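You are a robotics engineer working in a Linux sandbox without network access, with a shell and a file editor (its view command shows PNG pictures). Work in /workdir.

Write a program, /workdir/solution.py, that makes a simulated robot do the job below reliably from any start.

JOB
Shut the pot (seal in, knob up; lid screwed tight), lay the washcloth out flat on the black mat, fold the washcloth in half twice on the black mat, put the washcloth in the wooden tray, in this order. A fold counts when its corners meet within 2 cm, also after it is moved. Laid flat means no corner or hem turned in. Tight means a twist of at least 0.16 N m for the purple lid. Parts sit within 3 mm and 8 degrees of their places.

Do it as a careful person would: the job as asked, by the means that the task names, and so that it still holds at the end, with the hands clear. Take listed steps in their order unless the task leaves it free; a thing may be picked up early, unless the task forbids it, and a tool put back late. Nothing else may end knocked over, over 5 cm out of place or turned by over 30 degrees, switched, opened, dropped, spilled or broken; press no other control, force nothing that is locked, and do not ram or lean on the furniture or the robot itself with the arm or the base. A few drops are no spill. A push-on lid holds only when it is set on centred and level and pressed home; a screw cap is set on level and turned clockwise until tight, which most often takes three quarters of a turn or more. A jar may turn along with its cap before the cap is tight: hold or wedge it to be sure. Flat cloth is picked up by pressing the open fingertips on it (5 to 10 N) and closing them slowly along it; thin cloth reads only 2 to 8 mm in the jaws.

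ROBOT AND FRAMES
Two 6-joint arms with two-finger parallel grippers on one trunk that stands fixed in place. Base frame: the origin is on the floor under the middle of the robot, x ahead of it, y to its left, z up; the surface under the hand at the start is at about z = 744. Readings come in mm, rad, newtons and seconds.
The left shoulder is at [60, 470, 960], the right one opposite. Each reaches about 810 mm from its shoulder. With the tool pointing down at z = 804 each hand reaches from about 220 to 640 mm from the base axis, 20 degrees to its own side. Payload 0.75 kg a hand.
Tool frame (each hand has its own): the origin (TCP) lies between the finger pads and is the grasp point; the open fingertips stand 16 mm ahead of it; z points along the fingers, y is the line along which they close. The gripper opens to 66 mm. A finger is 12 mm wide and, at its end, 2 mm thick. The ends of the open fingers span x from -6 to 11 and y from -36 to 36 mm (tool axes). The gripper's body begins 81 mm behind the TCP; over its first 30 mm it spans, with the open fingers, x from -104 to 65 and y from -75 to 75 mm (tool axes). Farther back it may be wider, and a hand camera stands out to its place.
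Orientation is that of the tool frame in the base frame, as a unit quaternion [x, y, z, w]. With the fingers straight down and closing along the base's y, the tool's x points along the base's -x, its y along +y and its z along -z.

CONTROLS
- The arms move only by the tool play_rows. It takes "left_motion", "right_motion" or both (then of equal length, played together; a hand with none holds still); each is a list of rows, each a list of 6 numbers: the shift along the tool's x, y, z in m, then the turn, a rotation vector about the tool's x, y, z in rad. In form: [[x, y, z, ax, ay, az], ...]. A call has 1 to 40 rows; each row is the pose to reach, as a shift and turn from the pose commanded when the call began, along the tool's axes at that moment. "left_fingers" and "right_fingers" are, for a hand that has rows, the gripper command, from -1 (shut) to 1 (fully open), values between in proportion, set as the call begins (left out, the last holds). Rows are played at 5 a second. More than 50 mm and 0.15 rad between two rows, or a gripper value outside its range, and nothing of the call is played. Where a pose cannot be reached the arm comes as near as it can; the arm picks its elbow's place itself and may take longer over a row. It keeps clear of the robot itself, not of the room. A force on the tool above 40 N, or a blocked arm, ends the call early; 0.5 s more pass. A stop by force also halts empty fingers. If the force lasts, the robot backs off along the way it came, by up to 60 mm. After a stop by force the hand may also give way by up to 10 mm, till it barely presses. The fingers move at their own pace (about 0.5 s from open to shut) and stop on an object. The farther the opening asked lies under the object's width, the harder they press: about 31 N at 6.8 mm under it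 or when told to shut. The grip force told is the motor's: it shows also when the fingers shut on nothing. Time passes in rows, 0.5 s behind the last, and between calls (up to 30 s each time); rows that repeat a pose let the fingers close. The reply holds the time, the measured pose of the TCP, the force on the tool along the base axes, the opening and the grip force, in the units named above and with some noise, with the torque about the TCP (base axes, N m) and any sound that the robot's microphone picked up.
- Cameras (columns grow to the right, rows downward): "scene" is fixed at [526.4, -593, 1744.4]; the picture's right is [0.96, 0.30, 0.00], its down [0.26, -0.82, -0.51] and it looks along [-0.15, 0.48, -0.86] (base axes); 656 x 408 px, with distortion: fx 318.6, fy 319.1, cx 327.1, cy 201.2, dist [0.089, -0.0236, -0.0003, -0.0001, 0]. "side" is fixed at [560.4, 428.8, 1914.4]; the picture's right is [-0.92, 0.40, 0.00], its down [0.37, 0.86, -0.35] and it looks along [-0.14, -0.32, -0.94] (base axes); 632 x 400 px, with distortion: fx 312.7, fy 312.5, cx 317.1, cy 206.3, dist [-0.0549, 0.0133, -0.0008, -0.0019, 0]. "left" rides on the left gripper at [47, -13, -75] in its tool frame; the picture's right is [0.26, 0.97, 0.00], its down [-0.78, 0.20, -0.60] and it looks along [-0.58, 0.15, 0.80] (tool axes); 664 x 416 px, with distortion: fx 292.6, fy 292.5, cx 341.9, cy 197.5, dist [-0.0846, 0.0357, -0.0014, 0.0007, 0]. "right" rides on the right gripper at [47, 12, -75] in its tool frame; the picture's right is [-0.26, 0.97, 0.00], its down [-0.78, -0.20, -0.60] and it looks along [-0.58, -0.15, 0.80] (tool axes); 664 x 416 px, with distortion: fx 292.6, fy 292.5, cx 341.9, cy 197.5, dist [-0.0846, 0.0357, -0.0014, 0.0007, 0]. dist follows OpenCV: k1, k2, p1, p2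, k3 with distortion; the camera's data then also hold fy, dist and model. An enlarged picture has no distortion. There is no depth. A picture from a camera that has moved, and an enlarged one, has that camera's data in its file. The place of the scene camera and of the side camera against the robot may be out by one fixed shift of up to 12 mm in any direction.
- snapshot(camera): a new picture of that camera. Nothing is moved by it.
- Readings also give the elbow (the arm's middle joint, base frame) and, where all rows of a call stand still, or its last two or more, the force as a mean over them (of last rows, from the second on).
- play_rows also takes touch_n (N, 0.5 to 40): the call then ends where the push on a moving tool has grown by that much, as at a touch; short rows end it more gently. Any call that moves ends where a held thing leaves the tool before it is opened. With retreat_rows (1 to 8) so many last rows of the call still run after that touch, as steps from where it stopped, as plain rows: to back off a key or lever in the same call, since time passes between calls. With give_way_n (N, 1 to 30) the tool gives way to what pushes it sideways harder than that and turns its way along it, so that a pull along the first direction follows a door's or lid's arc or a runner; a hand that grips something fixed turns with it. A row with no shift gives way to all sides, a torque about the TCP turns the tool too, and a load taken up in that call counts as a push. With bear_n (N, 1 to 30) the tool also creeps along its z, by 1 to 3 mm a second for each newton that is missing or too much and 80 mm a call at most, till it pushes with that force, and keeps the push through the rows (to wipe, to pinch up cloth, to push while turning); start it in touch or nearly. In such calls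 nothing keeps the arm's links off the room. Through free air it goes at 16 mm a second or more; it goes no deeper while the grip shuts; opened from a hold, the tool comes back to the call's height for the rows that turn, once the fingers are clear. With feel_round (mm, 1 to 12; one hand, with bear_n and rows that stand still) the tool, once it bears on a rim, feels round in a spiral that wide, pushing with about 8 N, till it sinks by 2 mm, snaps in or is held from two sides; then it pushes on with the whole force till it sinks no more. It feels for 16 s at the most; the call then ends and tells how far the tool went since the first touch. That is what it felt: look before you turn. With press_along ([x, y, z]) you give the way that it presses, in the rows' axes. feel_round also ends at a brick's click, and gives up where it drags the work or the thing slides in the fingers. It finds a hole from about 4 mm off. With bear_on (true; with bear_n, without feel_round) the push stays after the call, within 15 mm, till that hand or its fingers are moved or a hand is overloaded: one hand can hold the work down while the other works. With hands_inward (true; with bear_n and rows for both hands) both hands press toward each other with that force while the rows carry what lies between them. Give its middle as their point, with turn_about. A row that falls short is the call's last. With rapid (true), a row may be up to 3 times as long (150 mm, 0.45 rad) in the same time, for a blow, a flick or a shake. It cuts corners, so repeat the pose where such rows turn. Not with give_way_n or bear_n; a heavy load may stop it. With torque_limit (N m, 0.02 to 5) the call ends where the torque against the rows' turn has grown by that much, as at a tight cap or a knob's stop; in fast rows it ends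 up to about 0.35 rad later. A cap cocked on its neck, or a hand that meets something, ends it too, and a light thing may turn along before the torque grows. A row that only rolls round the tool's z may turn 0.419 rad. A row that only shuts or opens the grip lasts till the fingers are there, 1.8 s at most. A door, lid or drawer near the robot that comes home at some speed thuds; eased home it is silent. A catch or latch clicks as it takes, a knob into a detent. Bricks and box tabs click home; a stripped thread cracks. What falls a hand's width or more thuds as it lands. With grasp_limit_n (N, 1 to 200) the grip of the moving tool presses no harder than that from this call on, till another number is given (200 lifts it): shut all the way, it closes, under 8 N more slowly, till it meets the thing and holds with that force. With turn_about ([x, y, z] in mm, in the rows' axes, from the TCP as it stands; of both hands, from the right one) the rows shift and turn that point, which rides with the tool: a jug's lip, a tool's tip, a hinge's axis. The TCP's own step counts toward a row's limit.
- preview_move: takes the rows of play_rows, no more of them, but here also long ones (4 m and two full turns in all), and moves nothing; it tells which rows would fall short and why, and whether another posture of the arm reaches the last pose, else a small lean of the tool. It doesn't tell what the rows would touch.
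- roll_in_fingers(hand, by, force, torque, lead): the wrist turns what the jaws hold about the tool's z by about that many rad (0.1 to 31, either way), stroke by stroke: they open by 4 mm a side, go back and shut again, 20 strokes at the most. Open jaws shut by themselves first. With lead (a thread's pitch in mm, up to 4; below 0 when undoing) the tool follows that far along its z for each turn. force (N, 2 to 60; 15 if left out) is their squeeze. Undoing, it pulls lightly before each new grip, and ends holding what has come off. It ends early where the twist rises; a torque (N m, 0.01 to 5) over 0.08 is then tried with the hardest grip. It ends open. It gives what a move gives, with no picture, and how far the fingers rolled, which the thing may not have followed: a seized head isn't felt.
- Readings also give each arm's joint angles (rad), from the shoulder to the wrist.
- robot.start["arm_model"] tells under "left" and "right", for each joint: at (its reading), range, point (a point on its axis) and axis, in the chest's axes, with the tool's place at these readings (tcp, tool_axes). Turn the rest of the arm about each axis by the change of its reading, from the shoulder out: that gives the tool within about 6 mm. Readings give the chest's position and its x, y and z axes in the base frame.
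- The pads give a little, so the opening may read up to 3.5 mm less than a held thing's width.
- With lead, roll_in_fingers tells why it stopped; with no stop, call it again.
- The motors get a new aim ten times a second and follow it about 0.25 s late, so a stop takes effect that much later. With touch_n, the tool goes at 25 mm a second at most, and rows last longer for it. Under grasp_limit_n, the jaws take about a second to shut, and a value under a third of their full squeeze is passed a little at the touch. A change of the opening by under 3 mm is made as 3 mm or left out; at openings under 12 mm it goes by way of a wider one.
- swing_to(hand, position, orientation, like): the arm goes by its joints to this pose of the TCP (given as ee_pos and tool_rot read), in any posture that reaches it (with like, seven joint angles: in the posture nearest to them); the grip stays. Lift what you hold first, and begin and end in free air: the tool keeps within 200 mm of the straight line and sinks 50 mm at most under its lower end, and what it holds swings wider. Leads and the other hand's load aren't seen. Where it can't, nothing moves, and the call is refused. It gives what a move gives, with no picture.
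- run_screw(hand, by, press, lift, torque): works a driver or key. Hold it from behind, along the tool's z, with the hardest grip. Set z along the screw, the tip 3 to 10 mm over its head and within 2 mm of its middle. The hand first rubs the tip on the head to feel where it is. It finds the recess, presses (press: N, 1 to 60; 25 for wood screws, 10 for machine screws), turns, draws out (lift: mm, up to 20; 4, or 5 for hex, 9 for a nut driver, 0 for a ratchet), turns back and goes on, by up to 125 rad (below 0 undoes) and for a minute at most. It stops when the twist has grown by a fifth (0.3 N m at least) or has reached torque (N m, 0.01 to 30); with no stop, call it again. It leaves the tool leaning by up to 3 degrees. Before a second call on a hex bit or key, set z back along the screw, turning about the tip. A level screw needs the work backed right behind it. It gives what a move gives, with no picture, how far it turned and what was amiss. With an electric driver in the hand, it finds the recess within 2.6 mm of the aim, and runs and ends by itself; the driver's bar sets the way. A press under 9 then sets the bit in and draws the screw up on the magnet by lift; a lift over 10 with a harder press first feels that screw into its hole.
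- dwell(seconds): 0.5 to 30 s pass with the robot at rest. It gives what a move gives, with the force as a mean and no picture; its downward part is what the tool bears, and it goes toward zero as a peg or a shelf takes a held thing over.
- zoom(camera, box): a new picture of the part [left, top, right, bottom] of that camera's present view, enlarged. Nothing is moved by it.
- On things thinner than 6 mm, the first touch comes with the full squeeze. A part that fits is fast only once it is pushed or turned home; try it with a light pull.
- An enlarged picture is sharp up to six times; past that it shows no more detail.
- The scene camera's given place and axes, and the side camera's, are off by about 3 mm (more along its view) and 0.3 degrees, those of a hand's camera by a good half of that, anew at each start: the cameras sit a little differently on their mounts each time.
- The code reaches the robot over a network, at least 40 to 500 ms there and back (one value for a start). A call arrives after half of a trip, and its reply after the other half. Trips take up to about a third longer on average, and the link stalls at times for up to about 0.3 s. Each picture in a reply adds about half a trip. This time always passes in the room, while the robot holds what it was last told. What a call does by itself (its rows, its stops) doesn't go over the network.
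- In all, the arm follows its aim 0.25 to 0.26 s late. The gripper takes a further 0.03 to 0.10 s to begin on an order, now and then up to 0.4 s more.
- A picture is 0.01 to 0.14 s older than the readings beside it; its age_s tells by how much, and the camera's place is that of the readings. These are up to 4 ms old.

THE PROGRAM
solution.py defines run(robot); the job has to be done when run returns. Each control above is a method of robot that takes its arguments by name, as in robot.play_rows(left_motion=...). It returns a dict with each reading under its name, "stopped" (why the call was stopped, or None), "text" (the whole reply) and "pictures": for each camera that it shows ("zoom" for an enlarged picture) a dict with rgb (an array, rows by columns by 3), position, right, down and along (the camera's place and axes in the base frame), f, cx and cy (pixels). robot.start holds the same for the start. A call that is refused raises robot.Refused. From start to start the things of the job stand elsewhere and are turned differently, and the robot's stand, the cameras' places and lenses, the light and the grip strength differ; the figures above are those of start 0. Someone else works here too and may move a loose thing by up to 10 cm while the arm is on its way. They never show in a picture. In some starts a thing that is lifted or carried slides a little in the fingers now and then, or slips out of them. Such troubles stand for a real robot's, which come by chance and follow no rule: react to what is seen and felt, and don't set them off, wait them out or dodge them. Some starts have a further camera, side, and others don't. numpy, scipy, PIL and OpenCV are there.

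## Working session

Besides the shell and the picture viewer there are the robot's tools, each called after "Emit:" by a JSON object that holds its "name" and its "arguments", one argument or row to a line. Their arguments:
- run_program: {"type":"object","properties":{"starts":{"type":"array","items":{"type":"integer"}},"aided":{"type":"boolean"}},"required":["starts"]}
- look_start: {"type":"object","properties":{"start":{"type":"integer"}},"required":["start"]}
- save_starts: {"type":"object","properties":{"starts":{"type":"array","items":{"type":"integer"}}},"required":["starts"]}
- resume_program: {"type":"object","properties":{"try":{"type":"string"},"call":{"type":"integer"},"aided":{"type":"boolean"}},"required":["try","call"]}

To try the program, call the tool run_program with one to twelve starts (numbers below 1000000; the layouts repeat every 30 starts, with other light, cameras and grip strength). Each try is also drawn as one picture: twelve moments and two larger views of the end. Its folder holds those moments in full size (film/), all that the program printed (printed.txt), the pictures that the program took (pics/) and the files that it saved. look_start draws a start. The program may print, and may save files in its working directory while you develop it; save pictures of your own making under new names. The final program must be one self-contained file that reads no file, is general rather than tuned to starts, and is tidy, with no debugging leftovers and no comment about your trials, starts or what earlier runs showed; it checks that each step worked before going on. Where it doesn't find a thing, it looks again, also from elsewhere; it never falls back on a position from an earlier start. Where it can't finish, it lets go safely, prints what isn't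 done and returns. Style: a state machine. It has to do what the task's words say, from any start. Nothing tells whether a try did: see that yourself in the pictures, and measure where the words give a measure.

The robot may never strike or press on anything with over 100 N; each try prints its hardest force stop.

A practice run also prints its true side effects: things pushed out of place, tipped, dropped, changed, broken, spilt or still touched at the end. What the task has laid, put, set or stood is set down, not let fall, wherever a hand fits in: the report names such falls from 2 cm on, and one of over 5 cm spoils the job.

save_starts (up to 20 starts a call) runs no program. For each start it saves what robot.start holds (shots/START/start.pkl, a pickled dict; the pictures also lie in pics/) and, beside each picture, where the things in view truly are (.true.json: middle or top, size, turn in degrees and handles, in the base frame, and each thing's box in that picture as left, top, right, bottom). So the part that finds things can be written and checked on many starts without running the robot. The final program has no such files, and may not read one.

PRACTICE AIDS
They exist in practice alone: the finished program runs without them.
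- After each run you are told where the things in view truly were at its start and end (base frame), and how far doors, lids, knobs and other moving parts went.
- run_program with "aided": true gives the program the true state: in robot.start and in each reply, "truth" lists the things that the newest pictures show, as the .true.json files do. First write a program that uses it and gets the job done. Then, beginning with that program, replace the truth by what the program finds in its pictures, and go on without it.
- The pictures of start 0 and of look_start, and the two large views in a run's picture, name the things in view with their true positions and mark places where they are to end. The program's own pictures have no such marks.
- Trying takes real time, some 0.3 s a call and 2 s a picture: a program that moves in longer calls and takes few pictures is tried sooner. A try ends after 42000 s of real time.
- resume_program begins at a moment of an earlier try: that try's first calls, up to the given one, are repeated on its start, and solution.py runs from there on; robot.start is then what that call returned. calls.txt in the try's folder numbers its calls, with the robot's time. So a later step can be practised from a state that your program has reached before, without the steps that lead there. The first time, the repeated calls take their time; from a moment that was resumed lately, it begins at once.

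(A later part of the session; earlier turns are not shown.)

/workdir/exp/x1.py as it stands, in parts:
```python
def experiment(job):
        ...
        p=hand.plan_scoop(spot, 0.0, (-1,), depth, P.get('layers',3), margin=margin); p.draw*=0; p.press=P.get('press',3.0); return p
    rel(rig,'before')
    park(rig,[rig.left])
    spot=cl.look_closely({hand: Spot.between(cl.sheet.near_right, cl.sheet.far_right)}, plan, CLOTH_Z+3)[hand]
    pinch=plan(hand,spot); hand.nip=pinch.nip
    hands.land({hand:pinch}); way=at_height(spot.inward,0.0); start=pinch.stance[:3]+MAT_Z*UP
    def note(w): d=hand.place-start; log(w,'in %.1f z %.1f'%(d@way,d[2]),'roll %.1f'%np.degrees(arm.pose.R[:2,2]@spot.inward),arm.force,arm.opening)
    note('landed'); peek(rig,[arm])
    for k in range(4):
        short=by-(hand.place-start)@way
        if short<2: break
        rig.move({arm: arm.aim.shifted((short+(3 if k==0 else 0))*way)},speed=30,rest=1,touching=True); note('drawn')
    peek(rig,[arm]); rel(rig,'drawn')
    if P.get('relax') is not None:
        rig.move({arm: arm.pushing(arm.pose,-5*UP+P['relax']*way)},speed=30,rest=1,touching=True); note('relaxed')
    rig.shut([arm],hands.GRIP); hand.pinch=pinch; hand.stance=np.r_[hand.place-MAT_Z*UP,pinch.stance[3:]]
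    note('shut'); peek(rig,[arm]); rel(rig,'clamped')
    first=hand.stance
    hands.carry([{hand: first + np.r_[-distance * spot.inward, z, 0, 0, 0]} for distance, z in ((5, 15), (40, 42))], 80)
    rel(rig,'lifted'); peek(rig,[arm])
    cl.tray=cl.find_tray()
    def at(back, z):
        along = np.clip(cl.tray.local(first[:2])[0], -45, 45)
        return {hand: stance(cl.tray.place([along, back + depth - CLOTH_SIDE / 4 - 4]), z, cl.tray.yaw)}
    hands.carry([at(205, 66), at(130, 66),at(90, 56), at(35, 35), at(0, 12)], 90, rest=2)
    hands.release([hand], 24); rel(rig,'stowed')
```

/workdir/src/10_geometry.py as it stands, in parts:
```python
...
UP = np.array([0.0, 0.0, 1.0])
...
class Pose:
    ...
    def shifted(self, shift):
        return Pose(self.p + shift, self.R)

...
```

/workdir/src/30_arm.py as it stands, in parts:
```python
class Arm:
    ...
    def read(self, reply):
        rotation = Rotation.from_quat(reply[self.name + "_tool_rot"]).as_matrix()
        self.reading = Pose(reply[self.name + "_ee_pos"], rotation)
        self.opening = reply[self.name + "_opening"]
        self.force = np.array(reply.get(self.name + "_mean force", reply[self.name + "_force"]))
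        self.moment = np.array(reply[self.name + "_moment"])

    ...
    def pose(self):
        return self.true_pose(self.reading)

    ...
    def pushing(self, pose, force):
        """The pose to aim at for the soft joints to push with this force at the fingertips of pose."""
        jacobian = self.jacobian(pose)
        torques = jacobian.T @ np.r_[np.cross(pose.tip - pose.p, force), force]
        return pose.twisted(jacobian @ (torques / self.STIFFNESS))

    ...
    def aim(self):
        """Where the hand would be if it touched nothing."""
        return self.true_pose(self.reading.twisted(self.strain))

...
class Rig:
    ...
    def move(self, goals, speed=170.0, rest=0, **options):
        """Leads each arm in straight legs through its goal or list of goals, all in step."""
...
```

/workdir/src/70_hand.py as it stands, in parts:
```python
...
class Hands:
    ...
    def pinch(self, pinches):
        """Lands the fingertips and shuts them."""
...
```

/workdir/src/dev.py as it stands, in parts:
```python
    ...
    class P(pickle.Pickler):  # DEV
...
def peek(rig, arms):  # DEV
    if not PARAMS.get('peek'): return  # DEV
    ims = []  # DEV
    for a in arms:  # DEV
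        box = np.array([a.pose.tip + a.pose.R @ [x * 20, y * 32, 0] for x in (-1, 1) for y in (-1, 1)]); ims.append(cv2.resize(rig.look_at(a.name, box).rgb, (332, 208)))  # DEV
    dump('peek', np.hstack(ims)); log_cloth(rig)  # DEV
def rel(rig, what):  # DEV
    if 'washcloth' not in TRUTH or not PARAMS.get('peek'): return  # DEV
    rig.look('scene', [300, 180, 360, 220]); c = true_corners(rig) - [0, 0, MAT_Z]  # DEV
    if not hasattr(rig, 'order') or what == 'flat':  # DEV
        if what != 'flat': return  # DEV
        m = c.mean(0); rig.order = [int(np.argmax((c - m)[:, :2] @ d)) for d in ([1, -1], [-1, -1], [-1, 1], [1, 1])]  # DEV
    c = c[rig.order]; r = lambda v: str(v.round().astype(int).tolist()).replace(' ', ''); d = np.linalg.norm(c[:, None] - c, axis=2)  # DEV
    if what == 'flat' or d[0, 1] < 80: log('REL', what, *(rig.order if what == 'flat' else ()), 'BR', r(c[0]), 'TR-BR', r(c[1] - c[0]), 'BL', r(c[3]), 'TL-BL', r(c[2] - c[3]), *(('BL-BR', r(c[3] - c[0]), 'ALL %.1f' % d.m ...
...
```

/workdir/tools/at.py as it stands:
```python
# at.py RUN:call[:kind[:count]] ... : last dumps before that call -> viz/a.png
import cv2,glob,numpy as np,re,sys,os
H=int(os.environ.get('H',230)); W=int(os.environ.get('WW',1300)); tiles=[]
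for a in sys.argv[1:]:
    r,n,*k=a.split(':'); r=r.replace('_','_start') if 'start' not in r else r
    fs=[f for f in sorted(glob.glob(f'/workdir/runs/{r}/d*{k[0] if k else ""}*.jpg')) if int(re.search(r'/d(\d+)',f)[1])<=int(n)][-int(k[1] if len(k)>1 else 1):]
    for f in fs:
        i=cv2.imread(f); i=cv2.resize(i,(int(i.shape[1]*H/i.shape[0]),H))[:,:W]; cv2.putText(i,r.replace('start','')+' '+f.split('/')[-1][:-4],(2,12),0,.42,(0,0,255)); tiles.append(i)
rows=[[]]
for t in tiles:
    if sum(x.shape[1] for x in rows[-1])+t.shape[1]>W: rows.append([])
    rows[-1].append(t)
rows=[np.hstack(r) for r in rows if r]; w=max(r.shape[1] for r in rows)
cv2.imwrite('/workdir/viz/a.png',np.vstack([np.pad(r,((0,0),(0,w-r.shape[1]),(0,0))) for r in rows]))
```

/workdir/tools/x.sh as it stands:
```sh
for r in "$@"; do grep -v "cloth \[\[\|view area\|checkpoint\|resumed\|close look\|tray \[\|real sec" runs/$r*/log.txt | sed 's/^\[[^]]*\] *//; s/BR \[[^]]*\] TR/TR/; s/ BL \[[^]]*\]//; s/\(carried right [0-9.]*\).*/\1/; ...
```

```bash
cd /workdir && sh tools/x.sh 193; H=200 python3 tools/at.py 193_93:999:peek:4
```

```text
VAR 0 {'by': 12, 'relax': 4}
REL before TR-BR [0,5,2] TL-BL [-3,8,-8] BL-BR [9,-5,11] ALL 16.2 
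landed in -0.5 z 1.8 roll 10.5 [-2.2 -2.7  5.5] 25.4
drawn in 4.3 z 1.3 roll 9.7 [-11.5 -12.8  10.3] 26.3
drawn in 16.7 z 1.3 roll 9.8 [-5.1 -6.3  5.9] 24.7
REL drawn TR-BR [1,5,2] TL-BL [-3,9,-8] BL-BR [9,-6,11] ALL 16.3 
relaxed in 17.1 z 1.3 roll 9.9 [ -7.2 -11.7   7. ] 25.4
shut in 20.8 z 1.1 roll 10.0 [ -6.9 -10.1   5.9] 9.4
REL clamped TR-BR [1,5,2] TL-BL [-3,11,-9] BL-BR [9,-8,12] ALL 18.2 
carried right 8.8
REL lifted TR-BR [0,6,2] TL-BL [-2,15,-9] BL-BR [8,-11,12] ALL 21.3 
carried right 8.8
REL stowed TR-BR [2,4,2] TL-BL [-2,17,-10] BL-BR [8,-14,13] ALL 21.9 
```

View /workdir/viz/a.png

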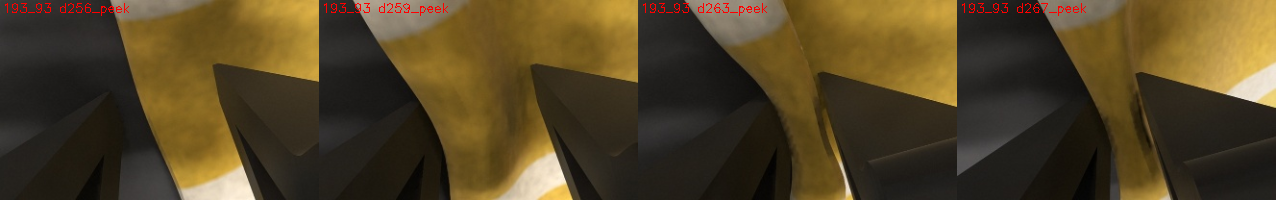

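```bash
cd /workdir && python3 - <<'E'
s=open('exp/x1.py').read()
s=s.replace("""    for k in range(4):
        short=by-(hand.place-start)@way
        if short<2: break
        rig.move({arm: arm.aim.shifted((short+(3 if k==0 else 0))*way)},speed=30,rest=1,touching=True); note('drawn')
    peek(rig,[arm]); rel(rig,'drawn')
    if P.get('relax') is not None:
        rig.move({arm: arm.pushing(arm.pose,-5*UP+P['relax']*way)},speed=30,rest=1,touching=True); note('relaxed')
""","""    level=pinch.pose.shifted((arm.pose.p[2]-pinch.pose.p[2])*UP); end=level.shifted(by*way); f=P.get('glide',1.0)
    rig.move({arm:[arm.pushing(level,-f*UP),arm.pushing(end,-f*UP+f*way),arm.pushing(end,-P.get('hold',3)*UP)]},speed=25,rest=1,touching=True); note('drawn')
    peek(rig,[arm])
""")
s=s.replace("rel(rig,'lifted'); ","")
open('exp/x1.py','w').write(s)
E
cat > queue.txt <<'E'
['194', dict(by=10), dict(by=14), dict(by=7), dict(by=10,layers=2), dict(by=10,layers=4.5)]
E
./mk 'peek=1,queue=1' exp/x1.py; grep -n "CLOTH_THICKNESS =\|CLOTH_THICKNESS," src/*.py | head -2
```

```text
src/60_clothview.py:2:CLOTH_THICKNESS = 1.5
```

Emit:
{"name": "resume_program", "arguments": {
  "try": "192_start93",
  "call": 249,
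  "aided": true
}}

```text
start 93: the program ran to its end; ended at 439 s after 20 calls; force stops 0; side effects: none; picture: runs/194_start93/film.png
truly, at the start (base frame, mm): body butter pot middle [446.0, 355.0, 766.0], turned 69.0 degrees; white seal middle [415.0, 537.0, 746.0], turned -52.0 degrees; purple lid middle [506.0, 480.0, 751.0], turned 1.0 degrees; washcloth middle [615.0, 383.0, 757.0], its own corners [[627.0, 353.0, 745.0], [673.0, 286.0, 741.0], [544.0, 415.0, 745.0], [616.0, 527.0, 743.0]], 33% lying open; black mat top [590.0, 0.0, 744.0], turned -90.0 degrees; cloth tray top [541.0, -382.0, 746.0], turned -90.0 degrees
truly, at the end (base frame, mm): body butter pot middle [446.0, 355.0, 766.0], turned 69.0 degrees; white seal middle [415.0, 537.0, 746.0], turned -52.0 degrees; purple lid middle [500.0, 468.0, 750.0], turned -23.0 degrees; washcloth middle [495.0, -382.0, 750.0], its own corners [[561.0, -311.0, 749.0], [566.0, -326.0, 761.0], [566.0, -309.0, 752.0], [562.0, -307.0, 751.0]], 27% lying open; black mat top [590.0, 0.0, 744.0], turned -90.0 degrees; cloth tray top [541.0, -382.0, 746.0], turned -90.0 degrees; wooden tray middle [541.0, -382.0, 754.0], turned -90.0 degrees
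```

Emit:
{"name": "resume_program", "arguments": {
  "try": "192_start93",
  "call": 249,
  "aided": true
}}

```text
start 93: the program ran to its end; ended at 443 s after 20 calls; force stops 0; side effects: none; picture: runs/195_start93/film.png
truly, at the start (base frame, mm): body butter pot middle [446.0, 355.0, 766.0], turned 69.0 degrees; white seal middle [415.0, 537.0, 746.0], turned -52.0 degrees; purple lid middle [506.0, 480.0, 751.0], turned 1.0 degrees; washcloth middle [615.0, 383.0, 757.0], its own corners [[627.0, 353.0, 745.0], [673.0, 286.0, 741.0], [544.0, 415.0, 745.0], [616.0, 527.0, 743.0]], 33% lying open; black mat top [590.0, 0.0, 744.0], turned -90.0 degrees; cloth tray top [541.0, -382.0, 746.0], turned -90.0 degrees
truly, at the end (base frame, mm): body butter pot middle [446.0, 355.0, 766.0], turned 69.0 degrees; white seal middle [415.0, 537.0, 746.0], turned -52.0 degrees; purple lid middle [500.0, 468.0, 750.0], turned -23.0 degrees; washcloth middle [495.0, -382.0, 750.0], its own corners [[555.0, -304.0, 750.0], [563.0, -323.0, 761.0], [559.0, -304.0, 753.0], [557.0, -301.0, 752.0]], 27% lying open; black mat top [590.0, 0.0, 744.0], turned -90.0 degrees; cloth tray top [541.0, -382.0, 746.0], turned -90.0 degrees; wooden tray middle [541.0, -382.0, 754.0], turned -90.0 degrees
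```

```bash
cd /workdir && sh tools/x.sh 194 195; H=170 python3 tools/at.py 194_93:999:peek:4 195_93:999:peek:4
```

```text
VAR 0 {'by': 10}
REL before TR-BR [0,5,2] TL-BL [-3,8,-8] BL-BR [9,-5,11] ALL 16.2 
landed in -0.5 z 1.7 roll 10.4 [5.1 3.9 6.5] 25.5
drawn in 12.2 z 1.5 roll 10.2 [-8.5 -7.1  5.4] 24.4
shut in 13.7 z 1.6 roll 10.2 [-3.9 -2.4  6.4] 3.0
REL clamped TR-BR [1,6,2] TL-BL [-3,16,-8] BL-BR [10,-12,11] ALL 22.0 
carried right 3.0
carried right 3.0
REL stowed TR-BR [1,4,2] TL-BL [0,17,-9] BL-BR [5,-15,12] ALL 21.8 
VAR 1 {'by': 14}
REL before TR-BR [0,5,2] TL-BL [-3,8,-8] BL-BR [9,-5,11] ALL 16.2 
landed in -0.2 z 1.7 roll 10.4 [4.8 3.6 8.6] 25.6
drawn in 15.2 z 1.4 roll 10.3 [-2.5 -1.6  6.5] 24.4
shut in 11.5 z 2.8 roll 10.1 [-4.7 -5.2  8.7] 8.1
REL clamped TR-BR [0,5,2] TL-BL [-2,14,-6] BL-BR [8,-13,11] ALL 21.7 
carried right 2.9
carried right 2.9
REL stowed TR-BR [2,3,2] TL-BL [-4,19,-8] BL-BR [8,-19,11] ALL 24.5 
```

View /workdir/viz/a.png

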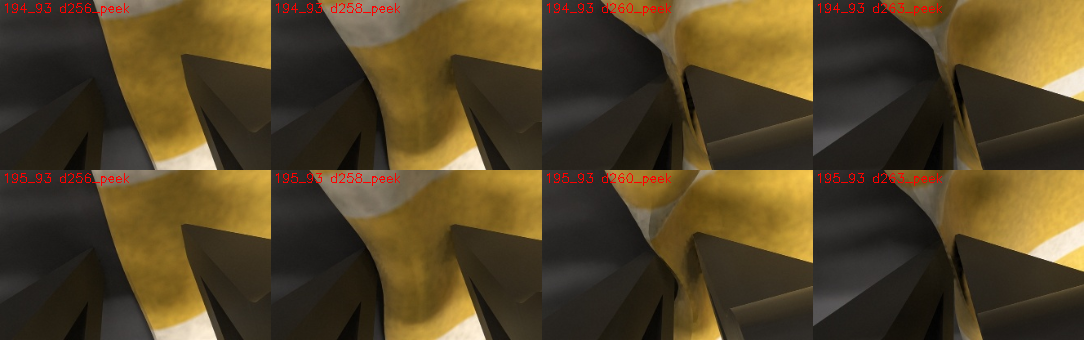

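Emit:
{"name": "resume_program", "arguments": {
  "try": "192_start93",
  "call": 249,
  "aided": true
}}

```text
start 93: the program ran to its end; ended at 444 s after 20 calls; force stops 0; side effects: none; picture: runs/196_start93/film.png
truly, at the start (base frame, mm): body butter pot middle [446.0, 355.0, 766.0], turned 69.0 degrees; white seal middle [415.0, 537.0, 746.0], turned -52.0 degrees; purple lid middle [506.0, 480.0, 751.0], turned 1.0 degrees; washcloth middle [615.0, 383.0, 757.0], its own corners [[627.0, 353.0, 745.0], [673.0, 286.0, 741.0], [544.0, 415.0, 745.0], [616.0, 527.0, 743.0]], 33% lying open; black mat top [590.0, 0.0, 744.0], turned -90.0 degrees; cloth tray top [541.0, -382.0, 746.0], turned -90.0 degrees
truly, at the end (base frame, mm): body butter pot middle [446.0, 355.0, 766.0], turned 69.0 degrees; white seal middle [415.0, 537.0, 746.0], turned -52.0 degrees; purple lid middle [500.0, 468.0, 750.0], turned -23.0 degrees; washcloth middle [500.0, -379.0, 750.0], its own corners [[562.0, -303.0, 749.0], [573.0, -327.0, 760.0], [566.0, -302.0, 752.0], [564.0, -301.0, 751.0]], 27% lying open; black mat top [590.0, 0.0, 744.0], turned -90.0 degrees; cloth tray top [541.0, -382.0, 746.0], turned -90.0 degrees; wooden tray middle [541.0, -382.0, 754.0], turned -90.0 degrees
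```

Emit:
{"name": "resume_program", "arguments": {
  "try": "192_start93",
  "call": 249,
  "aided": true
}}

```text
start 93: the program ran to its end; ended at 443 s after 20 calls; force stops 0; side effects: none; picture: runs/197_start93/film.png
truly, at the start (base frame, mm): body butter pot middle [446.0, 355.0, 766.0], turned 69.0 degrees; white seal middle [415.0, 537.0, 746.0], turned -52.0 degrees; purple lid middle [506.0, 480.0, 751.0], turned 1.0 degrees; washcloth middle [615.0, 383.0, 757.0], its own corners [[627.0, 353.0, 745.0], [673.0, 286.0, 741.0], [544.0, 415.0, 745.0], [616.0, 527.0, 743.0]], 33% lying open; black mat top [590.0, 0.0, 744.0], turned -90.0 degrees; cloth tray top [541.0, -382.0, 746.0], turned -90.0 degrees
truly, at the end (base frame, mm): body butter pot middle [446.0, 355.0, 766.0], turned 69.0 degrees; white seal middle [415.0, 537.0, 746.0], turned -52.0 degrees; purple lid middle [500.0, 468.0, 750.0], turned -23.0 degrees; washcloth middle [499.0, -376.0, 750.0], its own corners [[560.0, -299.0, 749.0], [573.0, -324.0, 758.0], [565.0, -298.0, 752.0], [562.0, -297.0, 751.0]], 27% lying open; black mat top [590.0, 0.0, 744.0], turned -90.0 degrees; cloth tray top [541.0, -382.0, 746.0], turned -90.0 degrees; wooden tray middle [541.0, -382.0, 754.0], turned -90.0 degrees
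```

Emit:
{"name": "resume_program", "arguments": {
  "try": "192_start93",
  "call": 249,
  "aided": true
}}

```text
start 93: the program ran to its end; ended at 443 s after 20 calls; force stops 0; side effects: none; picture: runs/198_start93/film.png
truly, at the start (base frame, mm): body butter pot middle [446.0, 355.0, 766.0], turned 69.0 degrees; white seal middle [415.0, 537.0, 746.0], turned -52.0 degrees; purple lid middle [506.0, 480.0, 751.0], turned 1.0 degrees; washcloth middle [615.0, 383.0, 757.0], its own corners [[627.0, 353.0, 745.0], [673.0, 286.0, 741.0], [544.0, 415.0, 745.0], [616.0, 527.0, 743.0]], 33% lying open; black mat top [590.0, 0.0, 744.0], turned -90.0 degrees; cloth tray top [541.0, -382.0, 746.0], turned -90.0 degrees
truly, at the end (base frame, mm): body butter pot middle [446.0, 355.0, 766.0], turned 69.0 degrees; white seal middle [415.0, 537.0, 746.0], turned -52.0 degrees; purple lid middle [500.0, 468.0, 750.0], turned -23.0 degrees; washcloth middle [501.0, -376.0, 750.0], its own corners [[564.0, -301.0, 749.0], [575.0, -325.0, 760.0], [568.0, -300.0, 752.0], [566.0, -299.0, 751.0]], 27% lying open; black mat top [590.0, 0.0, 744.0], turned -90.0 degrees; cloth tray top [541.0, -382.0, 746.0], turned -90.0 degrees; wooden tray middle [541.0, -382.0, 754.0], turned -90.0 degrees
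```

```bash
cd /workdir && sh tools/x.sh 196 197 198 | grep -v "before\|landed"; H=170 python3 tools/at.py 197_93:999:peek:4 198_93:999:peek:4
```

```text
VAR 2 {'by': 7}
drawn in 6.7 z 1.3 roll 10.1 [ 2.4  2.3 11.5] 25.0
shut in 4.9 z 3.3 roll 10.3 [-1.2 -1.7  9.2] 7.0
REL clamped TR-BR [0,6,2] TL-BL [-6,20,-7] BL-BR [12,-16,10] ALL 26.3 
carried right 2.6
carried right 2.5
REL stowed TR-BR [2,2,2] TL-BL [-7,25,-8] BL-BR [11,-24,11] ALL 28.9 
VAR 3 {'by': 10, 'layers': 2}
drawn in 11.1 z 1.7 roll 6.6 [-8.1 -7.2  5.8] 24.8
shut in 6.9 z 3.8 roll 6.5 [-5.6 -6.2  7.5] 7.7
REL clamped TR-BR [0,5,2] TL-BL [-7,19,-7] BL-BR [13,-16,10] ALL 26.0 
carried right 2.7
carried right 2.6
REL stowed TR-BR [2,2,2] TL-BL [-8,26,-6] BL-BR [13,-25,9] ALL 30.0 
VAR 4 {'by': 10, 'layers': 4.5}
drawn in 6.9 z 1.4 roll 15.2 [-9.1 -8.2  8.3] 24.7
shut in 5.5 z 2.0 roll 15.5 [ 0.  -1.3  9. ] 7.2
REL clamped TR-BR [0,6,2] TL-BL [-5,19,-7] BL-BR [11,-15,10] ALL 25.0 
carried right 2.6
carried right 2.6
REL stowed TR-BR [2,2,2] TL-BL [-7,25,-8] BL-BR [11,-24,11] ALL 28.9 
```

View /workdir/viz/a.png

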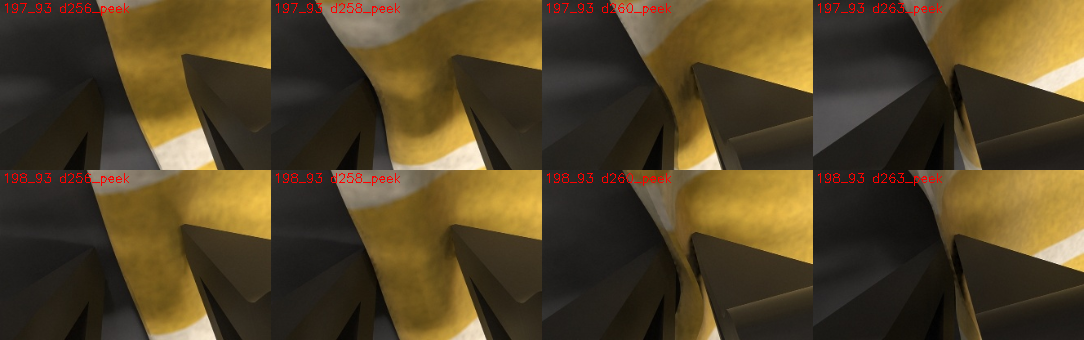

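```bash
cd /workdir && ls && wc -l src/*.py
```

```text
__pycache__
build
exp
lg
mk
old
pics
queue.txt
rl
runs
sh
shots
show
solution.py
src
src_ctx11
src_ctx13
src_ctx15
src_ctx16
src_ctx18
src_ctx19
src_ctx20a
src_ctx20b
src_ctx21a
src_ctx22a
src_ctx22b
src_ctx8
start0
tools
v
viz
   111 src/10_geometry.py
   201 src/20_picture.py
   326 src/30_arm.py
    81 src/40_survey.py
    89 src/50_rounds.py
   248 src/55_pot.py
   272 src/60_clothview.py
    33 src/62_tray.py
   285 src/70_hand.py
   500 src/75_cloth.py
   197 src/90_main.py
   146 src/dev.py
  2489 total
```

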